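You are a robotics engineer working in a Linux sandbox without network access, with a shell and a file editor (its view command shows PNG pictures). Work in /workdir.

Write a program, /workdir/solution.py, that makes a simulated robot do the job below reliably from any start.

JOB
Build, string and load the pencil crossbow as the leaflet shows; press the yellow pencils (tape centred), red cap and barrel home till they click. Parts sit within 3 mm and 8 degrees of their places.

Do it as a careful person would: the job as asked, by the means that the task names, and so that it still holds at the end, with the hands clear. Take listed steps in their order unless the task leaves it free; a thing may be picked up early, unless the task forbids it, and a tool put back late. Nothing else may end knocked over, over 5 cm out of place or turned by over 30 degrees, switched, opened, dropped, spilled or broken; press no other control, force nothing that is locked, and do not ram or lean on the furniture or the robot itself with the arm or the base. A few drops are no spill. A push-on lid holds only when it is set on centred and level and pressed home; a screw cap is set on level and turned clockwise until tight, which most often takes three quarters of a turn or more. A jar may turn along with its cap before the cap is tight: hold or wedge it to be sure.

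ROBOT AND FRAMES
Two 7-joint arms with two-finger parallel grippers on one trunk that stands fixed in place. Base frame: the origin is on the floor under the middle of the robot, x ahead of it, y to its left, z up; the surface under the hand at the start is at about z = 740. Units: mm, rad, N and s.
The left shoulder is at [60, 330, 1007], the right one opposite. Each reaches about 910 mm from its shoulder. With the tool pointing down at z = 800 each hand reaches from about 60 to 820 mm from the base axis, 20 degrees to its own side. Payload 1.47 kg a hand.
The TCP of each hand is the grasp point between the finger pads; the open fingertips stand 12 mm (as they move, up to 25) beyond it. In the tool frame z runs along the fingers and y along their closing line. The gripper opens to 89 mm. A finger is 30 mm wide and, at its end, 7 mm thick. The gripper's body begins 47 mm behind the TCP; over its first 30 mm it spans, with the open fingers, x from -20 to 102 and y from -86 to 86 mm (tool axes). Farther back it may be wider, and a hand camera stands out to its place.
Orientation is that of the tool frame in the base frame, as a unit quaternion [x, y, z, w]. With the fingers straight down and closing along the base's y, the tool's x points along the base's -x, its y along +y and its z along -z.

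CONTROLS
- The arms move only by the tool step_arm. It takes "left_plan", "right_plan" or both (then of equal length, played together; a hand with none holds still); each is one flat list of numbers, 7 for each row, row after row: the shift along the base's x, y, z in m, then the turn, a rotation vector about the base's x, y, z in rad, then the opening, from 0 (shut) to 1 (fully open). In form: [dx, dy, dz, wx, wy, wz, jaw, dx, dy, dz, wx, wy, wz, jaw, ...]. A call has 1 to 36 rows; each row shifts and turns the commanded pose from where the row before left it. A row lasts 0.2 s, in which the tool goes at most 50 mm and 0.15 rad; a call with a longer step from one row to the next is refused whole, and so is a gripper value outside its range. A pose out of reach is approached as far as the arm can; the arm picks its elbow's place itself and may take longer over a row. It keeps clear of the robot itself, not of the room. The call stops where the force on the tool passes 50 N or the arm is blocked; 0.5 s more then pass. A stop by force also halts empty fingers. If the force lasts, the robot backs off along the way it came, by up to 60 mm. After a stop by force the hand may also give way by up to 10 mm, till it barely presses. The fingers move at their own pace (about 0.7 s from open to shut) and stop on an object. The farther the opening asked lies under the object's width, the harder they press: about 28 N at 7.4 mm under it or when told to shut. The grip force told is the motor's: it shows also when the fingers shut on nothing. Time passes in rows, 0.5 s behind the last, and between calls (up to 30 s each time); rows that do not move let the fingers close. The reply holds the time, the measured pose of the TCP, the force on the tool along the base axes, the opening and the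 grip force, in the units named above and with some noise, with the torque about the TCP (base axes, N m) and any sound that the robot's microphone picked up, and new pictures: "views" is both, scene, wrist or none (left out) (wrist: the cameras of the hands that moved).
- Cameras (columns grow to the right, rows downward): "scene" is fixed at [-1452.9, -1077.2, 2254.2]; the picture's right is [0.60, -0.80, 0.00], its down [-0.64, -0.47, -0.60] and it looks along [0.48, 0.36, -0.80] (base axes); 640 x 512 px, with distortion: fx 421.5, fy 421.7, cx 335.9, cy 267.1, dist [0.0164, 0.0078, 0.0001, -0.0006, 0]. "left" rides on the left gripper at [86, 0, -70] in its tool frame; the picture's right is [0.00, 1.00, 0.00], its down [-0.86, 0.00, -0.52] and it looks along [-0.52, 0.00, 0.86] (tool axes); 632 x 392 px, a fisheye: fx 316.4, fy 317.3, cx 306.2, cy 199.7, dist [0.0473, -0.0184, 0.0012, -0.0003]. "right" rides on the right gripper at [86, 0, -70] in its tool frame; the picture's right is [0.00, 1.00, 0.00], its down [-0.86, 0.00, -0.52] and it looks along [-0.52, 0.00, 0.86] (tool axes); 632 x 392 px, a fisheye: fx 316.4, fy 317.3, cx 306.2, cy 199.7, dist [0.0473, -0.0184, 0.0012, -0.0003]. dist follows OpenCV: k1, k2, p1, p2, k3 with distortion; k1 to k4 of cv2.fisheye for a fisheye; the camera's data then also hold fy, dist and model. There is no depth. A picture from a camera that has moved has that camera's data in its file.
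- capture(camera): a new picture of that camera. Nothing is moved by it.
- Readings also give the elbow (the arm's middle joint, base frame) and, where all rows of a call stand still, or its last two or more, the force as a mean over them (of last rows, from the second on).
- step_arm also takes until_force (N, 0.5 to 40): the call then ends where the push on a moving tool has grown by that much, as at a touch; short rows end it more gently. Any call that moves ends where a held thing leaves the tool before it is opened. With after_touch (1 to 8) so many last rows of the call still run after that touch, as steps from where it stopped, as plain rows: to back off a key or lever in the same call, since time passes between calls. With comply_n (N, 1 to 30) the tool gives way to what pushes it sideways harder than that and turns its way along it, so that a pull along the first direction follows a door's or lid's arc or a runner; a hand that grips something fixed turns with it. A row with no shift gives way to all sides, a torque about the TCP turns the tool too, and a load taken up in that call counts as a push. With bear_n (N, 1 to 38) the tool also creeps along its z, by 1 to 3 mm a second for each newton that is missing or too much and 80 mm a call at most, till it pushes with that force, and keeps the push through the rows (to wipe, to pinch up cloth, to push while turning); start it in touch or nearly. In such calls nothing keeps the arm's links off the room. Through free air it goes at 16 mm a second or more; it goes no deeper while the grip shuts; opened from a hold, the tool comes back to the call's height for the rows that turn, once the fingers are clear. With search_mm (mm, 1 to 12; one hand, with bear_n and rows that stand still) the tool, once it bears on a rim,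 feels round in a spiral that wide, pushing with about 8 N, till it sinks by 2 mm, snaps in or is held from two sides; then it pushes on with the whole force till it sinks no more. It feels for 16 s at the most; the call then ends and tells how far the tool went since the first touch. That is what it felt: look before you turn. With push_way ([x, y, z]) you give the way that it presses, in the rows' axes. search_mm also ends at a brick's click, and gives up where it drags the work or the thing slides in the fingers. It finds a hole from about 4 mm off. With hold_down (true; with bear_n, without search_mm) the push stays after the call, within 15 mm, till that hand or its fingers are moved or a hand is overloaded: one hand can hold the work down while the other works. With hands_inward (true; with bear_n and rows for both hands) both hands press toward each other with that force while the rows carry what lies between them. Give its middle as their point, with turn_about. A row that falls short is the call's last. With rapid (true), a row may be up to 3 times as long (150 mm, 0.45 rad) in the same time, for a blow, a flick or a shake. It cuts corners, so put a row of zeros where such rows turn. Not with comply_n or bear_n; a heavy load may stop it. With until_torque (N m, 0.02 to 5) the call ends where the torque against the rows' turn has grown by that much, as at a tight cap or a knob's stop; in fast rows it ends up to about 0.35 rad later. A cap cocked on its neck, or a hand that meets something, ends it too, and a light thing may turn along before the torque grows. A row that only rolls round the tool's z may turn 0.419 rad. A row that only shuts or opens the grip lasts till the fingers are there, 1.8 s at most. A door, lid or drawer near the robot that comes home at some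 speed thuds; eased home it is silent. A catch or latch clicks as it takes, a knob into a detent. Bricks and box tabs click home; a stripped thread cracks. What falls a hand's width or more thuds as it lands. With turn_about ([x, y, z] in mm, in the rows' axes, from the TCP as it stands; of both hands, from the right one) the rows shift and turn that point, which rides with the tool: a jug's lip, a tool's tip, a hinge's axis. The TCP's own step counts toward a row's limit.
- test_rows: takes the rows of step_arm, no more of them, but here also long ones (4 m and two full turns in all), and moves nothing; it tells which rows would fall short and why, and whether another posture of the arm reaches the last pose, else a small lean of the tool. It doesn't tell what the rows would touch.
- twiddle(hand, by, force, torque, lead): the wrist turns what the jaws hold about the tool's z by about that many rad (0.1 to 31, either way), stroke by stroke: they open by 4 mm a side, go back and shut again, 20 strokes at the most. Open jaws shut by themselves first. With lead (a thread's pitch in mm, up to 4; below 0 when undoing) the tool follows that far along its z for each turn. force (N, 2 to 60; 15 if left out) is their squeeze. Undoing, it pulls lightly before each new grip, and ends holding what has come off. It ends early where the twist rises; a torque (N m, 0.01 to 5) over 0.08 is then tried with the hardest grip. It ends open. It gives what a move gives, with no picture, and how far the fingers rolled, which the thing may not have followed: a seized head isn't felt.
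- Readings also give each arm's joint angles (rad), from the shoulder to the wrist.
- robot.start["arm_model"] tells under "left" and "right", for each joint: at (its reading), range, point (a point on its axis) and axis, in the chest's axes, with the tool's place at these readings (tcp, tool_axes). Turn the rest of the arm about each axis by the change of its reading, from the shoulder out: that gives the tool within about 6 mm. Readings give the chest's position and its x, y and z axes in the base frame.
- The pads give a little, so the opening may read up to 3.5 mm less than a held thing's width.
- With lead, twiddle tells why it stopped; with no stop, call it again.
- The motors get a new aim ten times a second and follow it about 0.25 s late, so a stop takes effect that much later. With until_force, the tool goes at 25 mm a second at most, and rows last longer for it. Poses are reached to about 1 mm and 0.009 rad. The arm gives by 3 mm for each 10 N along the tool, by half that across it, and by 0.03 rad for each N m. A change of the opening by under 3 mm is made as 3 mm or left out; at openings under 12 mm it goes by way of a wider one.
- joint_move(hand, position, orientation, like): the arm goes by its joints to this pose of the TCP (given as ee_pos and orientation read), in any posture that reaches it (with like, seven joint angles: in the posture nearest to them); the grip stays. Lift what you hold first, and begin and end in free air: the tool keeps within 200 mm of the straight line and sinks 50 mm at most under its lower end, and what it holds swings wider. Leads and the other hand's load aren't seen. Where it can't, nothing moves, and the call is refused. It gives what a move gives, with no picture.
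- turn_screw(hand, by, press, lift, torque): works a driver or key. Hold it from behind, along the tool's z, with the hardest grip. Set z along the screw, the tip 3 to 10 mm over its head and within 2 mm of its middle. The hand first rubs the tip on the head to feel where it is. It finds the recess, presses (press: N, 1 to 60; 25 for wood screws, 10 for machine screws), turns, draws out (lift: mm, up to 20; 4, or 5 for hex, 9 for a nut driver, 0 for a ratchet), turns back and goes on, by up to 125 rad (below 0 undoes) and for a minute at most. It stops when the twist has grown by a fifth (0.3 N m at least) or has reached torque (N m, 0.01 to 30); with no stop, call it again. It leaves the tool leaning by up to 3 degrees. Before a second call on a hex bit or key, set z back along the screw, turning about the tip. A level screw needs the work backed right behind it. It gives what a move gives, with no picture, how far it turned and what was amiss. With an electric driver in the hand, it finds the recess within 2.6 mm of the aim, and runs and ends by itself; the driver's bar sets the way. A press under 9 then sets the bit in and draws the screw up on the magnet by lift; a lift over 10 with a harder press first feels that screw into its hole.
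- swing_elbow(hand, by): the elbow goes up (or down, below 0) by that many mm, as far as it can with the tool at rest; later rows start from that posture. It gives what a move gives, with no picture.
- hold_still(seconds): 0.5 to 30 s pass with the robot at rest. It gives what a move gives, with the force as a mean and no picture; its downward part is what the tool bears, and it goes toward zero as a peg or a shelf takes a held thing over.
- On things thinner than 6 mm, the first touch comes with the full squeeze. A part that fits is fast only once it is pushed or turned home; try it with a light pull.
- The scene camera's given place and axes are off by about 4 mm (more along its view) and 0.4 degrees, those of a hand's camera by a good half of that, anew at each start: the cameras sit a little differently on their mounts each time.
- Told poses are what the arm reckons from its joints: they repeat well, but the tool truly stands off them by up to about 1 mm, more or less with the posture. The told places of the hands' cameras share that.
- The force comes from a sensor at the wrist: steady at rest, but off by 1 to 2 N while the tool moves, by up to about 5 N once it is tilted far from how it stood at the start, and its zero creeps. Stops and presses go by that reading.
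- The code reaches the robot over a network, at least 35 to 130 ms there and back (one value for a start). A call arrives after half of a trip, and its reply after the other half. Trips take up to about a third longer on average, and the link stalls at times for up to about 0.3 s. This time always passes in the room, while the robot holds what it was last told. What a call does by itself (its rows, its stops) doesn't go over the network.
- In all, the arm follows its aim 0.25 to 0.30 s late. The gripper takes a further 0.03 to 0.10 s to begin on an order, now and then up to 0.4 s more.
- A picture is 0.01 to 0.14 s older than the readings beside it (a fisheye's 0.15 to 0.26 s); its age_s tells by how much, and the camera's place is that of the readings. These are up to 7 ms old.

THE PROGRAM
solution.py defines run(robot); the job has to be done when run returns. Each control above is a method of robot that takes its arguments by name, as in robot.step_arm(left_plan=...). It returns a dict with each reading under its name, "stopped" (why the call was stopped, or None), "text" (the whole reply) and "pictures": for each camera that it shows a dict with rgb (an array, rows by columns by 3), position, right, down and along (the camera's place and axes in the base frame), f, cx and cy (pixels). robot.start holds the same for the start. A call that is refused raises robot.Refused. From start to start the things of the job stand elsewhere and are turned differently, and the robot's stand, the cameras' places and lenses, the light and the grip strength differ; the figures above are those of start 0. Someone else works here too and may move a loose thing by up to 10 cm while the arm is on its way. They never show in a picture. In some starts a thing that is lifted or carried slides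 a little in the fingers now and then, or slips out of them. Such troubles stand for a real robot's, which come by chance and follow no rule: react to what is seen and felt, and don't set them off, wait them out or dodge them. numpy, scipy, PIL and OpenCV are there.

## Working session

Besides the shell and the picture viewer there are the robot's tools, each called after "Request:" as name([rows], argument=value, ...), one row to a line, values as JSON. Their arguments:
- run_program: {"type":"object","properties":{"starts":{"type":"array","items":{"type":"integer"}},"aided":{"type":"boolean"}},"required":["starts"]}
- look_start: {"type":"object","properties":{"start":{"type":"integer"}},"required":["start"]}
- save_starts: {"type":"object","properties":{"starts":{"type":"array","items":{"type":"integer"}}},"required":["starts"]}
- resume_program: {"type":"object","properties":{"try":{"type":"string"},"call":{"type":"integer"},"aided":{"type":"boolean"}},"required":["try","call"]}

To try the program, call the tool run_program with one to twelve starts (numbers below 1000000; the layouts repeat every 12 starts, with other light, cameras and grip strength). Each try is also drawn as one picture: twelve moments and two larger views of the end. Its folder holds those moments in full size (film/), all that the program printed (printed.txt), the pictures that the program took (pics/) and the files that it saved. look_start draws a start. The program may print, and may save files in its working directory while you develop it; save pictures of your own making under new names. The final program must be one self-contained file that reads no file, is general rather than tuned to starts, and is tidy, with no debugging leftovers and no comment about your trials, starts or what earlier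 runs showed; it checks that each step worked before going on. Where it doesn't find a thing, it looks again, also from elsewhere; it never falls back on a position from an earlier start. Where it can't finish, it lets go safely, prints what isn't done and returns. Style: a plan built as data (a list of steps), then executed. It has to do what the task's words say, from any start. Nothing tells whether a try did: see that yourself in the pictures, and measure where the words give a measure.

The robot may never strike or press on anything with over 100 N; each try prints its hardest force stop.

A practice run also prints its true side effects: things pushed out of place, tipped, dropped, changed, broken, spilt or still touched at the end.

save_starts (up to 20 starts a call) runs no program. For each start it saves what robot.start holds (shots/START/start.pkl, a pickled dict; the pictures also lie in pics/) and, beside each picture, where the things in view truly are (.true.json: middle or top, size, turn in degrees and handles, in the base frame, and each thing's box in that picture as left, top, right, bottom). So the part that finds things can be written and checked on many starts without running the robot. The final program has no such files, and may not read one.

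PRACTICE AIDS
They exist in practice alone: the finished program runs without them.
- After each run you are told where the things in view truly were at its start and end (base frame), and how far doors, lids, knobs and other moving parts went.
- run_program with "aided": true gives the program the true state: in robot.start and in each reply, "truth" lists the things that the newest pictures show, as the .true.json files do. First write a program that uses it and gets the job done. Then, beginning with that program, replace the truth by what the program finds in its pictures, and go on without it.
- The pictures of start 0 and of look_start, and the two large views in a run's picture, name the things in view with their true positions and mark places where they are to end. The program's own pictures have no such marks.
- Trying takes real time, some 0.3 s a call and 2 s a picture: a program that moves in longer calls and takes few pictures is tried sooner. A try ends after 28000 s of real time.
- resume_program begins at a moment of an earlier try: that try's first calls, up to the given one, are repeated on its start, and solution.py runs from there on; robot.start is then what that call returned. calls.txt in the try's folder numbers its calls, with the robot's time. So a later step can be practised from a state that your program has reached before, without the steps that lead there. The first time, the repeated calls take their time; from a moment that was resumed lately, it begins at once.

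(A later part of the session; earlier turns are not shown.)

```bash
cd /workdir; ls; wc -l src/*; cat lg.sh; cat src/h_steps.py
```

```text
bak
cal0.pkl
cam.py
dev.py
dry.py
e1.py
ed.py
fj.py
fj2.py
fj3.py
fp.py
hx.py
jig.pkl
kin.py
leaf.py
lg.sh
lib0.py
m1.py
m2.py
m3.py
mk.py
mkfit.py
mr.pkl
p1.py
pics
q.py
r1.py
r2.py
resume.txt
rg.py
runs
shots
show.py
sl.py
solution.py
src
start0
t.py
t2.py
t3.py
t4.py
t5.py
t6.py
v
x0.py
x1.py
   183 src/a_geom.py
   126 src/b_models.py
   330 src/c_fit.py
   381 src/d_find.py
   211 src/e_arm.py
   297 src/f_cell.py
   445 src/g_grasp.py
   570 src/h_steps.py
  2543 total
#!/bin/bash
# lg.sh run_start [from [to]] : condensed log
awk -v a=${2:-0} -v b=${3:-99999} '($1+0>=a && $1+0<=b) || $1!~/^[0-9]+$/' /workdir/runs/$1/log.txt | grep -v -E "${SKIP:- sight | fit | refit | moved | slide |CHECKPOINT}" | sed -E 's/ +/ /g; s/\[ /[/g; s/ \]/]/g' | cut -c1-${W:-190}
# ---------------------------------------------------------------- the crossbow as the leaflet shows it

# Each part's kind and its pose on the jig
SEATS = {
    "saddle": ("saddle", shift(0, 0, 48)),
    "first yellow pencil": ("yellow", shift(4.2, 0, 56.6) @ turn(EZ, 90)),
    "second yellow pencil": ("yellow", shift(-4.2, 0, 56.6) @ turn(EZ, 90)),
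    "first green pencil": ("green", shift(-64, 4.2, 63.8)),
    "second green pencil": ("green", shift(-64, -4.2, 63.8)),
    "cap": ("cap", shift(0, 0, 62.1)),
    "right band": ("band", shift(0, -53.8, 56.6) @ turn(EZ, 90)),
    "left band": ("band", shift(0, 53.8, 56.6) @ turn(EZ, -90)),
    "peg": ("peg", shift(-141.5, 0, 63.8)),
    "barrel": ("barrel", shift(49.5, 0, 75.6)),
    "right tip": ("tip", shift(0, -79.3, 56.6) @ turn(EZ, 90)),
    "left tip": ("tip", shift(0, 79.3, 56.6) @ turn(EZ, -90)),
    "dart": ("dart", shift(89.5, 0, 75.6)),
}

# How a part slides on: along or against its x, how far from its seat it meets its guides, where and how high
# it can be rested on them to feel their height, where the hand stops, the guides' kind, and the hands that can do it
Thread = collections.namedtuple("Thread", "sign entry rest rise stop guides hands")
THREADS = {
    "band": Thread(1, 40.8, 24, 9.56, 0, "yellow", ("right",)),
    "tip": Thread(1, 19.7, 6, 10.16, -1.5, "yellow", ("right",)),
    "peg": Thread(1, 22.7, 6, 9.56, -1.5, "green", ("left",)),
    "dart": Thread(-1, 79.7, 75, 5.4, 39, "barrel", HANDS),
}
# Where the fingertips press, on the jig, the heading of their closing line, their opening and the first force tried
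Press = collections.namedtuple("Press", "point across opening force")
PRESSES = {
    "first yellow pencil": Press((0, 0, 60.8), 90, 38, 12),
    "second yellow pencil": Press((-14, 0, 60.8), 90, 38, 19),
    "cap": Press((-2.5, 0, 72.5), 0, 0, 27),
    "barrel": Press((32, 0, 79.6), 0, 0, 23),
}


def goal(cell, name):
    return cell.jig() @ SEATS[name][1]


def matched(part, T):
    """A part's pose, taken by that one of its symmetries which is nearest to another pose."""
    return min((part.T @ S for S in SYMMETRIES[part.kind]), key=lambda U: apart(U, T)[1])


def misplacement(part, T):
    """A part's offset from a pose in that pose's axes, and the angle between them."""
    U = matched(part, T)
    degrees = angle(U[:3, 0], T[:3, 0]) if part.kind in RODS else apart(U, T)[1]
    return apply(inverse(T), U[:3, 3]), degrees


def lined_up(part, T):
    """Whether a part has at most to be pushed along its x to be at a pose."""
    offset, degrees = misplacement(part, T)
    slides = part.kind in RODS or part.kind in THREADS
    return (abs(offset[0]) < (50 if slides else 2) and np.hypot(offset[1], 0.7 * offset[2]) < 2.2
            and degrees < (6 if part.kind in THREADS else 4))


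def in_place(part, T, within=2.6):
    return lined_up(part, T) and abs(misplacement(part, T)[0][0]) < within


def engaged(part, T):
    """Whether a part is on the rods that guide it to a pose."""
    thread, offset = THREADS[part.kind], apply(inverse(T), part.spot()[:3, 3]) - anchor(part.kind)
    return np.linalg.norm(offset[1:]) < thread.rise - 1.5 and -15 < -thread.sign * offset[0] < thread.entry


def adopt(cell, name, part):
    """Counts a loose part as built in, for the time being."""
    cell.loose.remove(part)
    cell.built[name], cell.unverified = Part(part.kind, matched(part, goal(cell, name))), name


def disown(cell, name):
    """Counts a part as loose again."""
    cell.loose.append(cell.built.pop(name))
    return cell.loose[-1]


def examine(cell, arm, name):
    """Finds a part that was built in, at its seat or some way off it along its x. Tells whether it was there."""
    part = cell.built[name]
    views = cell.inspect(arm, goal(cell, name)[:3, 3], ROD_VIEWS if part.kind in ("yellow", "green") else CHECK_VIEWS)
    if not cell.refit("jig", views):
        raise Failure("the jig is not where it was")
    T, screens = goal(cell, name), cell.bodies([part])
    spread = (3, 1, 1, 0.001 if part.kind in RODS else 0.03, 0.03, 0.03)
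    fits = [Part(part.kind, T @ shift(along), spread) for along in (0, misplacement(part, T)[0][0])]
    sweep(fits[1], views, 45 if part.kind in RODS else 10, screens)
    align(fits[1], views, apply(pose(T[:3, :3]), grid(2, 2, 2)), screens, most=None)
    seen = max((judge(fit([seen], views, (4, 3, 2, 1.5), screens, settle=False), views, screens) for seen in fits), key=lambda p: p.merit)
    log("   verify", name, rel(T, seen.T), [round(float(p.score), 2) for p in fits], [round(float(p.merit), 2) for p in fits], TRUTH(seen))
    if seen.convincing():
        part.T = T @ shift(*misplacement(seen, T)[0][:2]) if lined_up(seen, T) else seen.T
    else:
        cell.misses += 1
    return seen.convincing()


def verify(cell, arm, name):
    """Looks whether a part sits in its place, and pushes it there if it has only to go along its x."""
    kind = SEATS[name][0]
    for pushes in range(3):
        if not examine(cell, arm, name) or not lined_up(cell.built[name], goal(cell, name)):
            break
        within = (1.5 if kind == "green" else 2.1) + 0.55 * pushes + 0.3 * cell.attempt
        if in_place(cell.built[name], goal(cell, name), min(within, 2.6)):
            cell.unverified = None
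            return
        if pushes < 2:
            arm = shove(cell, name) if kind in RODS else readjust(cell, name)
    raise Failure(f"the {name} is not in its place")


# ---------------------------------------------------------------- working with shut fingers

def upright_hand(cell, poses_for, opening, without):
    """The handiest arm and upright tool poses that are free and in reach; poses_for gives them for a turn of the hand."""
    options = []
    for arm, flip in itertools.product(cell.arms.values(), (0, 180)):
        poses = poses_for(flip)
        if all(cell.room(arm, T, opening, 2, without=without, alone=True) > 0.5 and arm.chain.posture(T) is not None for T in poses):
            distance, degrees = apart(arm.tool(), poses[0])
            options.append((effort(arm.hand, np.array(poses))[0].max() + distance / 400 + degrees / 400, arm, poses))
    if not options:
        raise Failure("no hand can get there")
    return min(options, key=lambda option: option[0])[1:]


def shove(cell, name):
    """Pushes a rod by its end, with the fingers' edge, along its x into its place. Gives the arm that did it."""
    part, T = cell.built[name], goal(cell, name)
    distance = misplacement(part, T)[0][0]
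    end = part.shape.centre[0] + np.sign(distance) * (part.shape.half[0] + 16)
    height = fingertip(0) - (8 if part.kind == "dart" else 3)
    aside = 0 if part.kind in ("dart", "barrel") else 5 * np.sign(apply(inverse(T), cell.jig()[:3, 3])[1])
    stations = [T @ shift(end + distance + 5 * np.sign(distance), -aside, height + up) for up in (30, 0)] + [T @ shift(end, -aside, height)]
    arm, (above, start, finish) = upright_hand(cell, lambda flip: [S @ turn(EZ, flip) @ DOWN for S in stations], 0, [part])
    cell.travel(arm, above, 0)
    if not arm.move(start, mm=4, until_force=2):
        arm.settle(start)
        back = shift(*T[:3, 0] * np.sign(distance) * 4)
        if abs(distance) < 4 or any(not arm.move(back @ finish, mm=2, until_force=3) for _ in range(4)):
            arm.move(finish, mm=0.6, until_force=2, rest=2)
        log("   shoved", rel(finish, arm.tool()), arm.rig.reply["stopped"] and "touch", arm.force())
        arm.move(back @ arm.tool())
        part.T = T
    arm.lift(APPROACH)
    return arm


def hold_jig(cell, worker, tools):
    """Has the other hand hold the jig down, clear of the worker in all its poses."""
    arm, options = cell.rig.other(worker), []
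    in_way = [Body(shape, T) for T in tools for shape in hand_shapes(30)]
    links = worker.chain.links(worker.joints())
    for spot, lean, yaw in itertools.product(lattice((-150, -120, -75, 52), (-68, -50, 50, 68)), (0, 15, 30, 40), range(0, 360, 45)):
        point = apply(cell.jig(), [*spot, JIG_TOP])
        away, inset = point - tools[-1][:3, 3], min(spot[0] + 165, 75 - spot[0]) + 87.5 - abs(spot[1])
        for toward in (heading(-away), arm.bearing(point))[:1 + bool(lean)]:
            R = leaning(yaw, toward, lean)
            T = shift(*point - np.r_[apply(R, [0, 0, fingertip(0)])[:2], apply(R, fingers(0).corners)[:, 2].min()]) @ R
            options.append((0.5 * effort(arm.hand, T[None])[0][0] + (250 / np.linalg.norm(away)) ** 2 + 70 / inset, T))
    best = np.inf, None
    for cost, T in sorted(options, key=lambda option: option[0]):
        if cost >= best[0]:
            break
        room = min(clearance(Body(shape, U), in_way, 60) for U in (raised(T, 30), raised(T, 70)) for shape in hand_shapes(0)[2:])
        cost += ((60 - room) / 15) ** 2
        if room > 15 and cost < best[0] and all(cell.room(arm, raised(T, up), 0, 9, alone=True) > 8 for up in (9, 25, 50)):
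            postures = [arm.chain.posture(raised(T, up)) for up in (0, 110)]
            if all(joints is not None for joints in postures):
                cost += (max(190 - np.linalg.norm(arm.chain.links(postures[0])[:, None] - links, axis=2).min(), 0) / 25) ** 2
                best = min(best, (cost, T), key=lambda option: option[0])
    T = best[1]
    if T is None:
        raise Failure("there is no room to hold the jig")
    log("   hold", round(best[0], 1), apply(inverse(cell.jig()) @ T, [0, 0, 24.6]), stance(T))
    cell.holder = arm
    cell.travel(arm, raised(T, 30), 0)
    arm.move(raised(T, 5), mm=5, until_force=3)
    if not arm.move(raised(T, -5), mm=1, until_force=3):
        raise Failure("the holding hand did not find the jig")
    arm.play(arm.still(8), bear_n=20, hold_down=True, push_way=[0, 0, -1])
    log("   held", rel(T, arm.tool()), arm.force())


def free_jig(cell):
    arm = cell.holder
    if arm:
        arm.lift(45)
        cell.park(arm)
        cell.holder = None


# ---------------------------------------------------------------- the steps

def lay(cell, name):
    """Lays a part into its seat from above."""
    kind = SEATS[name][0]
    part = cell.locate(kind, HANDS, goal(cell, name)[:3, 3])
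    arm = cell.handiest(part.middle())
    if not lined_up(part, goal(cell, name)) or cell.attempt == 4:
        choice = fetch(cell, part, Seat([goal(cell, name)], HANDS, 11 * (kind in RODS), 0))
        arm = choice.arm
        cell.travel(arm, holding(arm, raised(goal(cell, name), max(choice.drop + 12, 18))))
        sight_load(cell, arm)
        T = raised(goal(cell, name), choice.drop)
        if cell.room(arm, raised(holding(arm, T), 3), arm.width) < 0 or not arm.reaches([holding(arm, T)]):
            raise Failure(f"the {name} has slid too far in the fingers")
        cell.clicks = cell.rig.clicks
        lower(cell, arm, T)
        part = let_go(cell, arm)
        part.T = goal(cell, name)
    adopt(cell, name, part)
    verify(cell, arm, name)


def press(cell, name):
    """Presses a part home with the fingertips until it clicks."""
    if name not in cell.built:
        lay(cell, name)
    point, across, opening, force = PRESSES[name]
    aside = (inverse(cell.jig()) @ cell.built[name].T - SEATS[name][1])[0, 3]
    top = cell.jig() @ shift(*point) @ shift(aside, 0, fingertip(opening))
    arm, (above, near) = upright_hand(cell, lambda flip: [raised(top, up) @ turn(EZ, across + 90 + flip) @ DOWN for up in (22, 4)], opening, [])
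    if cell.rig.clicks == cell.clicks:
        cell.travel(arm, above, opening)
        arm.move(near, mm=5, until_force=3)
        arm.settle(near)
        arm.move(raised(near, -9), mm=1, until_force=3)
        touch = arm.tool()
        for push in np.minimum(force + np.array([0, 7, 14]), 38):
            arm.move(raised(touch, -26), mm=0.8, until_force=float(push))
            log("   pressed", push, rel(raised(near, -4), arm.tool()), arm.force(), cell.rig.clicks - cell.clicks)
            if cell.rig.clicks > cell.clicks:
                break
        arm.lift(APPROACH)
    if cell.rig.clicks == cell.clicks:
        disown(cell, name)
        raise Failure(f"the {name} did not click")
    if not examine(cell, arm, name):
        raise Failure(f"the {name} was not made out")


def out_from(T, thread, distance, up=0.0):
    """The pose of a part that is still some way from its seat on its guides."""
    return raised(T @ shift(-thread.sign * distance), up)


def on_guides(cell, name, thread, view, screens):
    """A part's seat, moved sideways and turned onto the rods that guide it as the view shows them."""
    known = [part for part in cell.built.values() if part.kind == thread.guides]
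    guides = [Part(part.kind, part.T, (1, 0.4, 0.02, 1e-4, 1e-4, 0.004)) for part in known]
    fit(guides, [view], (3, 2, 1.5), cell.bodies(known) + screens, settle=False)
    local = np.array([inverse(goal(cell, name)) @ guide.T for guide in guides])
    slopes = local[:, 1, 0] / local[:, 0, 0]
    aside = np.mean(local[:, 1, 3] - slopes * local[:, 0, 3])
    log("   guides", round(aside, 2), np.degrees(slopes), [round(float(g.score), 2) for g in guides])
    return goal(cell, name) @ shift(y=aside) @ turn(EZ, np.degrees(slopes.mean()))


def slide(cell, arm, T, thread):
    """Pushes the load along its guides step by step, giving way sideways. Gives how far it stays from its seat."""
    rest, axes = arm.feel(), T[:3, :3] * [thread.sign, 1, 1]
    for _ in range(60):
        cell.check_load(arm)
        short = (T - arm.tool() @ arm.load.T)[:3, 3] @ axes[:, 0]
        force = (arm.force() - rest) @ axes
        log("      slide", rel(T, arm.tool() @ arm.load.T), "F", force, "M", arm.read("ft_torque") @ axes)
        entering = short > thread.entry - 4
        if short < thread.stop + 0.3 or -force[0] > (2.5 if thread.sign < 0 else 5 if entering or short < 1.5 else 9):
            break
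        step = 1.0 if entering or short < 2.5 else min(4, 1 + (thread.entry - short) / 6, short - 1.6)
        give = np.where(np.abs(force[1:]) > 0.4, force[1:] * [0.12, 0.2], 0)
        arm.play([arm.row(np.r_[axes @ [min(step, short - thread.stop), *give], 0, 0, 0])] + arm.still(3))
    return short


def finish_slide(cell, arm, name, thread):
    """Makes up for what the jig has given way."""
    if thread.sign > 0 and cell.refit("jig", [arm.look()], [arm.load], reach=6):
        T = goal(cell, name)
        if (T - arm.tool() @ arm.load.T)[:3, 3] @ T[:3, 0] > 0.8:
            slide(cell, arm, T, thread)


def enter(cell, arm, name, thread):
    """Feels the guides' height with the load, then slides it onto them."""
    view = sight_load(cell, arm)
    T = on_guides(cell, name, thread, view, [arm.load])
    resting = out_from(T, thread, thread.rest, thread.rise)
    if min(cell.room(arm, holding(arm, U), arm.width) for U in (resting, out_from(T, thread, thread.stop))) < -0.5:
        raise Failure(f"the {name} has slid too far in the fingers")
    arm.settle(holding(arm, raised(resting, 4)))
    touched = arm.move(holding(arm, raised(resting, -5)), mm=0.5, until_force=1 if thread.sign < 0 else 1.5)
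    cell.check_load(arm)
    felt = (resting - arm.tool() @ arm.load.T)[2, 3]
    log("   touch", rel(resting, arm.tool() @ arm.load.T), bool(touched))
    if not touched:
        raise Failure(f"the {name} did not meet its guides")
    arm.load.T = arm.load.T @ shift(z=felt)
    arm.lift(3)
    arm.move(holding(arm, out_from(T, thread, thread.entry + 4, thread.rise + 3)), mm=8)
    for aside, up in ((0, 0), (0, 0.7), (0, -0.7), (0.8, 0), (-0.8, 0), (0, 1.4), (0, -1.4), (1.5, 0), (-1.5, 0)):
        start = holding(arm, out_from(T, thread, thread.entry + 3, up) @ shift(y=aside))
        arm.move(start, mm=6, until_force=4)
        arm.settle(start, 0.15)
        if slide(cell, arm, T, thread) < thread.entry - 5:
            return finish_slide(cell, arm, name, thread)
        log("   jammed", aside, up)
        arm.move(shift(*-5 * thread.sign * T[:3, 0]) @ arm.tool(), mm=3)
    arm.lift(APPROACH)
    raise Failure(f"the {name} does not go on")


def stations(cell, name):
    """The poses of a part resting on its guides, before their ends, and where the hand leaves it."""
    thread = THREADS[SEATS[name][0]]
    return [out_from(goal(cell, name), thread, *at) for at in ((thread.rest, thread.rise), (thread.entry + 4, 0), (max(thread.stop, 0), 0))]


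def mount(cell, name, part, bring=None):
    """Takes a loose part, has it brought to the jig, and slides it onto its guides. Gives the arm that did it."""
    thread, poses = THREADS[part.kind], stations(cell, name)
    if engaged(part, goal(cell, name)):
        adopt(cell, name, part)
        return cell.handiest(part.middle(), thread.hands)
    arm = fetch(cell, part, Seat(poses, thread.hands, 0, 0)).arm
    if bring:
        bring(arm, raised(poses[0], 9))
    else:
        cell.travel(arm, holding(arm, raised(poses[0], 9)))
    if thread.sign > 0:
        hold_jig(cell, arm, [holding(arm, T) for T in [raised(poses[2], APPROACH)] + poses[1:]])
    enter(cell, arm, name, thread)
    adopt(cell, name, let_go(cell, arm))
    free_jig(cell)
    return arm


def grip_on_guides(cell, name):
    """Grips a sleeve where it sits on its pencils, and has the jig held."""
    part, T = disown(cell, name), goal(cell, name)
    thread = THREADS[part.kind]
    part.T = out_from(T, thread, -misplacement(part, T)[0][0])
    poses = [part.T] + stations(cell, name)[1:]
    choice = choose(cell, part, [Seat(poses, thread.hands, 0, 0)], grips(part.kind, True), [np.eye(4)])
    if choice is None:
        raise Failure(f"the {name} can't be gripped where it sits")
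    pick(cell, choice, lift=0)
    hold_jig(cell, choice.arm, [U @ choice.grip.tool for U in [raised(T, APPROACH)] + poses])
    return choice.arm


def readjust(cell, name):
    """Slides a sleeve along its pencils into its place. Gives the arm that did it."""
    arm, T = grip_on_guides(cell, name), goal(cell, name)
    if apply(inverse(T) @ arm.tool(), arm.load.T[:3, 3])[0] < 0:
        slide(cell, arm, T, THREADS[arm.load.kind])
    else:
        arm.move(holding(arm, T), mm=1, until_force=8, rest=2)
    adopt(cell, name, let_go(cell, arm))
    free_jig(cell)
    return arm


def thread_on(cell, name):
    """Slides a band or the peg onto its pair of pencils while the other hand holds the jig."""
    kind = SEATS[name][0]
    verify(cell, mount(cell, name, cell.locate(kind, THREADS[kind].hands, goal(cell, name)[:3, 3])), name)


def ready(cell, part, way):
    """Whether a tip stands where it was left, with its string leaving it that way."""
    left_there = cell.combed is not None and np.linalg.norm(part.middle() - cell.combed) < 15
    return left_there and upright(part) and abs(wrap(string_way(part, twin(cell, part)) - way)) < 28


def straighten(cell, name):
    """Gets a tip to stand with its string running straight from its shut end. Gives that tip, or one that is on the bow."""
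    for _ in range(4):
        part = cell.locate("tip", HANDS, goal(cell, name)[:3, 3] if cell.combed is None else cell.combed)
        if engaged(part, goal(cell, name)):
            return part
        other = cell.locate("tip", HANDS, part.middle(), besides=part)
        if ready(cell, part, 172):
            return part
        comb(cell, take_anyhow(cell, [part, other]))
    raise Failure("the tips did not come to stand with their string straight")


def first_tip(cell, name):
    """Slides one tip onto the bow, and leaves the other standing on the jig."""
    def bring(arm, T):
        stand_twin(cell, arm, T, apply(cell.jig(), LANDING))
        carry_slowly(cell, arm, [pose(T[:3, :3], apply(cell.jig(), [-40, -95, 125])), T])

    part, cell.combed = straighten(cell, name), None
    verify(cell, mount(cell, name, part, bring), name)


def take_off(cell, name):
    """Draws a tip off the bow again."""
    arm = grip_on_guides(cell, name)
    arm.move(holding(arm, stations(cell, name)[1]), mm=2, until_force=15)
    arm.lift(APPROACH, until_force=6)
    free_jig(cell)
    cell.combed = None
    empty_hands(cell)


def second_tip(cell, name):
    """Turns the waiting tip to face the first, and slides it onto the bow. Where it has fallen, the stringing begins anew."""
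    for _ in range(4):
        if "right tip" not in cell.built:
            first_tip(cell, "right tip")
        part = cell.locate("tip", HANDS, goal(cell, name)[:3, 3])
        if engaged(part, goal(cell, name)) or ready(cell, part, 0):
            cell.combed = None
            return verify(cell, mount(cell, name, part, lambda arm, T: lead(cell, arm, (97,), 22, T)), name)
        arm = upright(part) and take_by_pin(cell, part)
        set_waiting(cell, arm) if arm else take_off(cell, "right tip")
    raise Failure("the second tip did not come to face the first")


def string_shows(cell, view):
    """How clearly the string stands out from the red cap, on the straight line from tip to tip."""
    line = np.linspace(*[apply(cell.built[name].T, RING) for name in ("right tip", "left tip")], 85)[37:48]
    across = np.arange(-5, 5.1, 0.25)[:, None, None] * cell.jig()[:3, 0]
    red = sample(colour_map(view, "red"), view.project(line + across)).mean(1)
    log("      string", red[::2].round(1))
    return min(red[:8].max(), red[-8:].max()) - red[8:-8].min()


def check_string(cell, name):
    """Looks whether the string runs straight. If it is caught somewhere, the second tip comes off to be put on anew."""
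    if name not in cell.built:
        second_tip(cell, name)
    middle = apply(cell.jig(), [0, 0, 72])
    for _ in range(3):
        views = cell.inspect(cell.handiest(middle, ("right",)), middle, CHECK_VIEWS)
        if not cell.refit("jig", views):
            raise Failure("the jig is not where it was")
        if max(string_shows(cell, view) for view in views) > 0.25:
            return
        cell.misses += 1
    take_off(cell, name)
    raise Failure("the string does not run straight")


def load(cell, name):
    """Slides the dart's shaft into the barrel, and pushes its head home."""
    arm = mount(cell, name, cell.locate("dart", HANDS, goal(cell, name)[:3, 3]))
    if misplacement(cell.built[name], goal(cell, name))[0][0] > 2:
        arm = shove(cell, name)
    verify(cell, arm, name)


def confirm(cell, name):
    """Looks at a sleeve once more, and slides it back if later work has moved it. A tip in its way comes off for that."""
    tip = {"right band": "right tip", "left band": "left tip"}.get(name)
    for needed in filter(None, (name, tip)):
        if needed not in cell.built:
            {"right tip": first_tip, "left tip": second_tip}.get(needed, thread_on)(cell, needed)
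    arm = cell.handiest(goal(cell, name)[:3, 3], ("right",))
    for _ in range(2):
        if not examine(cell, arm, name):
            raise Failure(f"the {name} was not made out")
        if in_place(cell.built[name], goal(cell, name)):
            return
        cell.misses += 1
    if tip:
        take_off(cell, tip)
    verify(cell, arm, name)
    raise Failure(f"the {name} had moved out of its place")


PLAN = [
    (lay, "saddle"),
    (lay, "first yellow pencil"), (press, "first yellow pencil"),
    (lay, "second yellow pencil"), (press, "second yellow pencil"),
    (lay, "first green pencil"), (lay, "second green pencil"),
    (lay, "cap"), (press, "cap"),
    (thread_on, "right band"), (thread_on, "left band"),
    (thread_on, "peg"),
    (straighten, "right tip"),
    (lay, "barrel"), (press, "barrel"),
    (first_tip, "right tip"), (confirm, "right band"),
    (second_tip, "left tip"), (confirm, "left band"), (check_string, "left tip"),
    (load, "dart"),
    (confirm, "right tip"), (confirm, "peg"),
]
ATTEMPTS = 7


# ---------------------------------------------------------------- carrying out the plan

def put_away(cell, arm):
    """Sets the load down where it can be taken again."""
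    if arm.load.kind == "tip":
        return comb(cell, arm) if twin(cell, arm.load) in cell.loose else set_waiting(cell, arm)
    R = arm.tool() @ arm.load.T
    poses = [resting_on(arm.load.kind, turn(EZ, yaw) @ R, place) for place in free_places(cell, arm.load)
             for yaw in (0, 45, -45, 90, -90, 135, -135, 180)]
    poses = [T for T in poses if arm.chain.posture(holding(arm, T)) is not None] or poses
    set_down(cell, arm, max(poses, key=lambda T: round(cell.room(arm, holding(arm, raised(T, 6)), arm.width + RELEASE, 5, arm.load))))


def empty_hands(cell):
    """Lets go of the jig, and sets down what a hand still holds: at worst, on whatever is under it."""
    for arm in cell.arms.values():
        held = arm.load and arm.load.kind in THREADS and Part(arm.load.kind, arm.tool() @ arm.load.T)
        if held and any(engaged(held, goal(cell, name)) for name, (kind, _) in SEATS.items() if kind == held.kind):
            let_go(cell, arm)
    free_jig(cell)
    for arm in cell.arms.values():
        try:
            cell.check_load(arm)
            if arm.load:
                arm.lift(25, until_force=6)
                put_away(cell, arm)
        except Failure:
            if arm.load:
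                arm.move(raised(arm.tool(), TABLE + fingertip(arm.width) - arm.tool()[2, 3]), mm=4, until_force=2)
                let_go(cell, arm)


def perform(cell, action, name):
    """Tries a step until it has worked. Gives the last trouble if it never did."""
    trouble, cell.misses = None, 0
    for cell.attempt in range(ATTEMPTS):
        try:
            log("STEP", action.__name__, name, cell.attempt, cell.rig.reply["clock"])
            empty_hands(cell)
            if not cell.surveys or cell.attempt in (3, 5) or "jig" in str(trouble):
                cell.survey()
            action(cell, name)
            return None
        except (Failure, cell.rig.robot.Refused) as failure:
            log("FAILURE", failure, WHERE())
            trouble = failure
            if cell.unverified in cell.built:
                disown(cell, cell.unverified)
    return trouble


def stand_back(cell):
    for finish in (empty_hands, lambda c: c.park(c.arms["left"]), lambda c: c.park(c.arms["right"])):
        try:
            finish(cell)
        except (Failure, cell.rig.robot.Refused) as failure:
            print("While standing back:", failure)


def run(robot):
    cell = Cell(robot, [kind for kind, _ in SEATS.values()])
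    for number, (action, name) in enumerate(PLAN):
        trouble = perform(cell, action, name)
        if trouble:
            print(f"Stopped because {trouble}. Not done:", "; ".join(f"{a.__name__} {n}" for a, n in PLAN[number:]))
            break
    else:
        print("The crossbow is built, strung and loaded.")
    stand_back(cell)
```

```bash
cd /workdir; cat src/a_geom.py src/b_models.py
```

```text
"""Builds, strings and loads the pencil crossbow.

Every part is found by fitting a solid model of it to the edges in the pictures of the hand cameras.
Lengths are in mm, angles in degrees unless they are rotation vectors, and poses are 4 x 4 matrices.
"""
import collections
import functools
import itertools

import cv2
import numpy as np
from scipy.spatial import ConvexHull, cKDTree
from scipy.spatial.transform import Rotation

HANDS = ("left", "right")
EX, EY, EZ = np.eye(3)


class Failure(Exception):
    """A step that could not be done."""


# ---------------------------------------------------------------- poses

def pose(rotation=None, place=(0, 0, 0)):
    T = np.eye(4)
    if rotation is not None:
        T[:3, :3] = rotation
    T[:3, 3] = place
    return T


def shift(x=0.0, y=0.0, z=0.0):
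    return pose(None, (x, y, z))


def rotation(vector):
    return cv2.Rodrigues(np.array(vector, float))[0]


def rotation_vector(R):
    return Rotation.from_matrix(R[:3, :3]).as_rotvec()


def turn(axis, degrees):
    return pose(rotation(np.radians(degrees) * np.asarray(axis, float)))


def inverse(T):
    return pose(T[:3, :3].T, -T[:3, :3].T @ T[:3, 3])


def apply(T, points):
    return np.asarray(points, float) @ T[:3, :3].T + T[:3, 3]


def unit(v):
    v = np.asarray(v, float)
    return v / np.maximum(np.linalg.norm(v, axis=-1, keepdims=True), 1e-12)


def nudged(T, twist):
    """T shifted by twist[:3] and turned about its own origin by twist[3:], both along the outer axes."""
    return pose(rotation(twist[3:]) @ T[:3, :3], T[:3, 3] + twist[:3])


def twist_between(A, B):
    """The nudge that takes A to B."""
    return np.r_[B[:3, 3] - A[:3, 3], rotation_vector(B[:3, :3] @ A[:3, :3].T)]


def apart(A, B):
    """Distance and angle between two poses."""
    d = twist_between(A, B)
    return np.linalg.norm(d[:3]), np.degrees(np.linalg.norm(d[3:]))


def heading(v):
    return np.degrees(np.arctan2(v[1], v[0]))


def wrap(degrees):
    return (degrees + 180) % 360 - 180


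def angle(a, b):
    return np.degrees(np.arccos(np.clip(unit(a) @ unit(b), -1, 1)))


def raised(T, by):
    return shift(z=by) @ T


DOWN = turn(EY, 180)


# ---------------------------------------------------------------- solid models

def box(x0, x1, y0, y1, z0, z1):
    return np.array(list(itertools.product((x0, x1), (y0, y1), (z0, z1))), float)


def rod(stations, sides=12, phase=0.0):
    """A convex body of revolution about x, from (x, radius) pairs."""
    a = np.radians(phase) + 2 * np.pi * np.arange(sides) / sides
    return np.vstack([np.c_[np.full(sides, x), r * np.cos(a), r * np.sin(a)] for x, r in stations])


def mirrored(pieces, axis):
    return pieces + [p * np.where(np.arange(3) == axis, -1, 1) for p in pieces]


def faces_and_edges(vertices):
    hull = ConvexHull(vertices)
    planes, face = [], []
    for e in hull.equations:
        same = [i for i, p in enumerate(planes) if np.abs(p - e).max() < 1e-4]
        face.append(same[0] if same else len(planes))
        if not same:
            planes.append(e)
    edges = []
    for i, corners in enumerate(hull.simplices):
        for k, j in enumerate(hull.neighbors[i]):
            if j > i and face[i] != face[j]:
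                edges.append((corners[k - 1], corners[k - 2], face[i], face[j]))
    return np.array(planes), edges


class Shape:
    """A union of convex pieces, with sample points along its real edges."""

    def __init__(self, pieces, spacing=1.5, crease=40):
        self.pieces = [np.asarray(p, float) for p in pieces]
        self.corners = np.vstack(self.pieces)
        self.centre = (self.corners.min(0) + self.corners.max(0)) / 2
        self.half = np.ptp(self.corners, axis=0) / 2
        self.radius = np.linalg.norm(self.corners - self.centre, axis=1).max()
        solids = [faces_and_edges(p) for p in self.pieces]
        self.planes = np.vstack([s[0] for s in solids])
        self.first = np.cumsum([0] + [len(s[0]) for s in solids[:-1]])
        volumes = [ConvexHull(p).volume for p in self.pieces]
        self.weight_centre = np.average([p.mean(0) for p in self.pieces], axis=0, weights=volumes)
        rows, offset = [], 0
        for vertices, (planes, edges) in zip(self.pieces, solids):
            for a, b, f, g in edges:
                length = np.linalg.norm(vertices[b] - vertices[a])
                count = int(round(length / max(spacing, length / 40)))
                rows += [np.r_[offset + a, offset + b, (k + .5) / count, planes[f, :3], planes[g, :3]]
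                         for k in range(count)]
            offset += len(vertices)
        rows = np.array(rows)
        a, b = self.corners[rows[:, 0].astype(int)], self.corners[rows[:, 1].astype(int)]
        points, along, n1, n2 = a + (b - a) * rows[:, 2:3], unit(b - a), rows[:, 3:6], rows[:, 6:9]
        around = [np.cos(a) * n1 + np.sin(a) * np.cross(along, n1) for a in np.radians(np.arange(3.7, 360, 10))]
        filled = np.mean([self.depth(points + 0.12 * way) > 0 for way in around], axis=0)
        alone = 0.5 - np.arccos(np.clip((n1 * n2).sum(1), -1, 1)) / (2 * np.pi)
        hollow = (filled > 0.56) & (filled < 0.9)
        keep = hollow | (filled < 0.44) | (np.abs(filled - alone) < 0.03) & (alone > 0.4)
        first, double = cKDTree(points).query_pairs(0.3 * spacing, output_type="ndarray").T
        keep[double[keep[first] & (alone[double] <= 0.4)]] = False
        self.points, self.along, self.n1, self.n2 = points[keep], along[keep], n1[keep], n2[keep]
        self.sharp = (hollow | (alone < 0.5 - crease / 360))[keep]
        self.hollow = hollow[keep]
        self.skin = np.vstack([self.corners, self.points])
        # The few edges across a long, thin shape are all that tells its place along itself.
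        self.emphasis = 1 + 4 * (np.abs(self.along[:, 0]) < 0.5) * (self.half[0] > 6 * self.half[1])

    def depth(self, points):
        """How far inside the shape the points are; outside, minus a lower bound of the distance."""
        d = points @ self.planes[:, :3].T + self.planes[:, 3]
        return -np.maximum.reduceat(d, self.first, axis=-1).min(-1)

    def hides(self, points, eye):
        """Whether the shape stands between each point and the eye."""
        at = points @ self.planes[:, :3].T + self.planes[:, 3]
        rate = (eye - points) @ self.planes[:, :3].T
        rate = np.where(np.abs(rate) < 1e-9, 1e-9, rate)
        t = -(at + 0.03) / rate
        enter = np.maximum.reduceat(np.where(rate < 0, t, 0), self.first, axis=-1)
        leave = np.minimum.reduceat(np.where(rate > 0, t, 1), self.first, axis=-1)
        return (np.maximum(enter, 0) < np.minimum(leave, 1)).any(-1)


# ---------------------------------------------------------------- the parts, the jig and the hand

TABLE = 740.0
BOARD = 9.0
JIG_TOP = 26.0
RACK_RESTS = [(x, y, 7.5, 23.3) for x in (-80, -40, 0, 40) for y in (-40, 60)] + [
    (80, 45, 7.5, 23.7), (80, 95, 7.5, 23.7), (80, -94.4, 9.3, 23.1), (80, -20, 5, 26.5)]
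TRAY_RESTS = [(-43, -121.5, 6.5, 19.4), (-43, 121.5, 6.5, 19.4)]


def prism(outline, y0, y1):
    """An outline of (x, z) pairs, drawn out along y."""
    return np.array([[x, y, z] for x, z in outline for y in (y0, y1)], float)


def swapped(pieces, order):
    return [p[:, order] for p in pieces]


def sleeve(length, outer, inner, bottom=None):
    """A square tube along x with a chamfered mouth; with a bottom, its -x end is shut."""
    def wall(out, hole, half):
        rear = [(-length, hole + 1.1), (1.1 - length, hole)] if bottom is None else [(-length, hole)]
        return prism([(-length, out), (length, out), (length, hole + 1.1), (length - 1.1, hole)] + rear, -half, half)

    pieces = mirrored([wall(outer[1], inner[1], outer[0])], 2)
    pieces += mirrored(swapped([wall(outer[0], inner[0], outer[1])], [0, 2, 1]), 1)
    return pieces + ([] if bottom is None else [box(-length, bottom, -inner[0], inner[0], -inner[1], inner[1])])


def jig_shape():
    """Its origin is on the table under the saddle, and x points the way the crossbow shoots."""
    rim = prism([(14.5, 48), (18.5, 48), (18.5, 52.5), (15.65, 52.5), (14.5, 51.35)], -18.5, 18.5)
    clip = prism([(8.65, 53), (11.9, 53), (11.9, 59.8), (10.35, 59.8), (8.65, 57)], 30.3, 38.1)
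    pieces = [box(-165, 75, -87.5, 87.5, 0, 26.1), box(-18.5, 18.5, -18.5, 18.5, 26.1, 48),
              box(24.8, 56.1, -8.9, 8.9, 26.1, 67.7), box(-91.4, -81.6, -12.4, 12.4, 26.1, 60)]
    sides = [box(-11.9, 11.9, 30.3, 38.1, 26.1, 53), box(-91.4, -81.6, 8.8, 12.4, 60, 65.7)]
    return Shape(pieces + mirrored([rim], 0) + mirrored(swapped([rim], [1, 0, 2]) + sides + mirrored([clip], 0), 1))


def board_shape(rests):
    """A board with rests on it, each given as x, y, half width and height."""
    return Shape([box(-110, 110, -150, 150, 0, BOARD)] +
                 [box(x - half, x + half, y - 3.2, y + 3.2, BOARD, top) for x, y, half, top in rests])


def saddle_shape():
    return Shape([box(-14, 14, -14, 14, 0, 5)] + mirrored(mirrored([box(9, 14, 9, 14, 5, 19.5)], 0), 1), 1.2)


def cap_shape():
    side = [box(-17.1, 17.1, 14.85, 17.1, 0, 5.9), box(8.5, 20.55, 4.6, 7.4, 9.2, 16.2),
            box(43.4, 55.2, 4.6, 7.4, 9.2, 16.2), box(5.8, 8.5, 2.5, 7.4, 9.2, 16.2)]
    side += mirrored([box(14.55, 17.1, 9.1, 14.85, 0, 5.9)], 0)
    return Shape([box(-17.1, 17.1, -17.1, 17.1, 5.9, 9.2), box(17.1, 55.2, -7.4, 7.4, 5.9, 9.2)] + mirrored(side, 1), 1.2)


def peg_shape():
    upper = prism([(-44.2, 20.75), (-7.5, 18.8), (20, 18.4), (27.7, 16.9), (27.7, 14.3), (21.6, 12.25),
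                   (-7.5, 12.25), (-44.2, 18.5)], -4.65, 4.65)
    lower = upper * [1, 1, -1] + [0, 0, 24.5]
    return Shape(sleeve(12.8, (10.85, 6.1), (8.45, 3.8), -9.9) + [upper, lower, box(-5.4, 4.8, -5.75, 5.75, 6.1, 20.4)], 1.2)


def tip_shape():
    upright = shift(-5.45) @ turn(EY, -90)
    pin = [apply(upright, rod([(6.7, 2.8), (21.15, 2.8)])), apply(upright, rod([(17.7, 3.6), (19.9, 3.6)]))]
    return Shape(sleeve(11.5, (11.5, 6.7), (8.45, 3.8), -9.15) + pin, 1.2)


SHAPES = {
    "jig": jig_shape(),
    "rack": board_shape(RACK_RESTS),
    "tray": board_shape(TRAY_RESTS),
    "label": Shape([box(13, 99, -144, -130, BOARD - 1, BOARD)]),
    "leaflet": Shape([prism([(0, 0), (147, 264), (294, 0)], -211.3, 211.3)]),
    "saddle": saddle_shape(),
    "cap": cap_shape(),
    "band": Shape(sleeve(7.1, (10.9, 6.1), (8.4, 3.8)), 1.0),
    "peg": peg_shape(),
    "tip": tip_shape(),
    "yellow": Shape([rod([(-87.5, 4), (87.5, 4)], 6), rod([(-14, 4.02), (14, 4.02)], 6)]),
    "green": Shape([rod([(-87.5, 4), (87.5, 4)], 6)]),
    "barrel": Shape([rod([(-40, 3.95), (40, 3.95)], 16)]),
    "dart": Shape([rod([(-79.7, 1.45), (0, 1.45)]), rod([(0, 5.95), (11.9, 5.95), (14.3, 4.9), (16.7, 3.1)], 16)], 1.2),
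}
SYMMETRIES = {kind: [np.eye(4)] for kind in SHAPES}
SYMMETRIES["saddle"] = [turn(EZ, a) for a in (0, 90, 180, 270)]
SYMMETRIES["band"] = [np.eye(4)] + [turn(axis, 180) for axis in (EX, EY, EZ)]
SYMMETRIES["yellow"] = SYMMETRIES["green"] = SYMMETRIES["barrel"] = [np.eye(4), turn(EZ, 180)]


def fingertip(opening):
    """How far the fingertips stand beyond the TCP."""
    return np.interp(opening, [0, 13, 22, 31, 45, 67, 89], [24.6, 25.3, 25.1, 25.0, 23.4, 19.5, 12.2])


@functools.lru_cache(None)
def fingers_at(opening):
    gap, end = opening / 2, fingertip(opening)
    plate = [(s * x, z) for s in (-1, 1) for x, z in ((16, end - 45), (16, end - 2.3), (13.7, end))]
    pad = [(s * x, z) for s in (-1, 1) for x, z in ((14.6, end - 39), (14.6, end - 3.4), (12.3, end - 1.1))]
    return Shape(mirrored([prism(plate, gap + 1.9, gap + 6.75), prism(pad, gap, gap + 1.9)], 1))


def fingers(opening):
    return fingers_at(round(2 * max(opening, 0)) / 2)


@functools.lru_cache(None)
def knuckles(opening):
    """The fingers' parts behind their plates."""
    gap, end = opening / 2, fingertip(opening)
    return Shape(mirrored([box(-10.5, 10.5, gap + 6.75, gap + 11.5, end - 45, end - 9), box(-17, 17, 0, gap + 28, -47, end - 45)], 1), 3)


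@functools.lru_cache(None)
def palm(opening):
    """The gripper's body with its camera and the wrist, a little larger than they are."""
    wide = 65 + 0.27 * opening
    return Shape([box(-24, 24, -wide, wide, -77, -45), box(-44, 44, -wide, wide, -150, -75), box(24, 108, -24, 24, -107, -45),
                  apply(turn(EY, 90), rod([(150, 57), (290, 57)], 8))], 8)


def hand_shapes(opening):
    return [fingers(opening), knuckles(round(opening)), palm(30 * np.ceil(opening / 30))]
```

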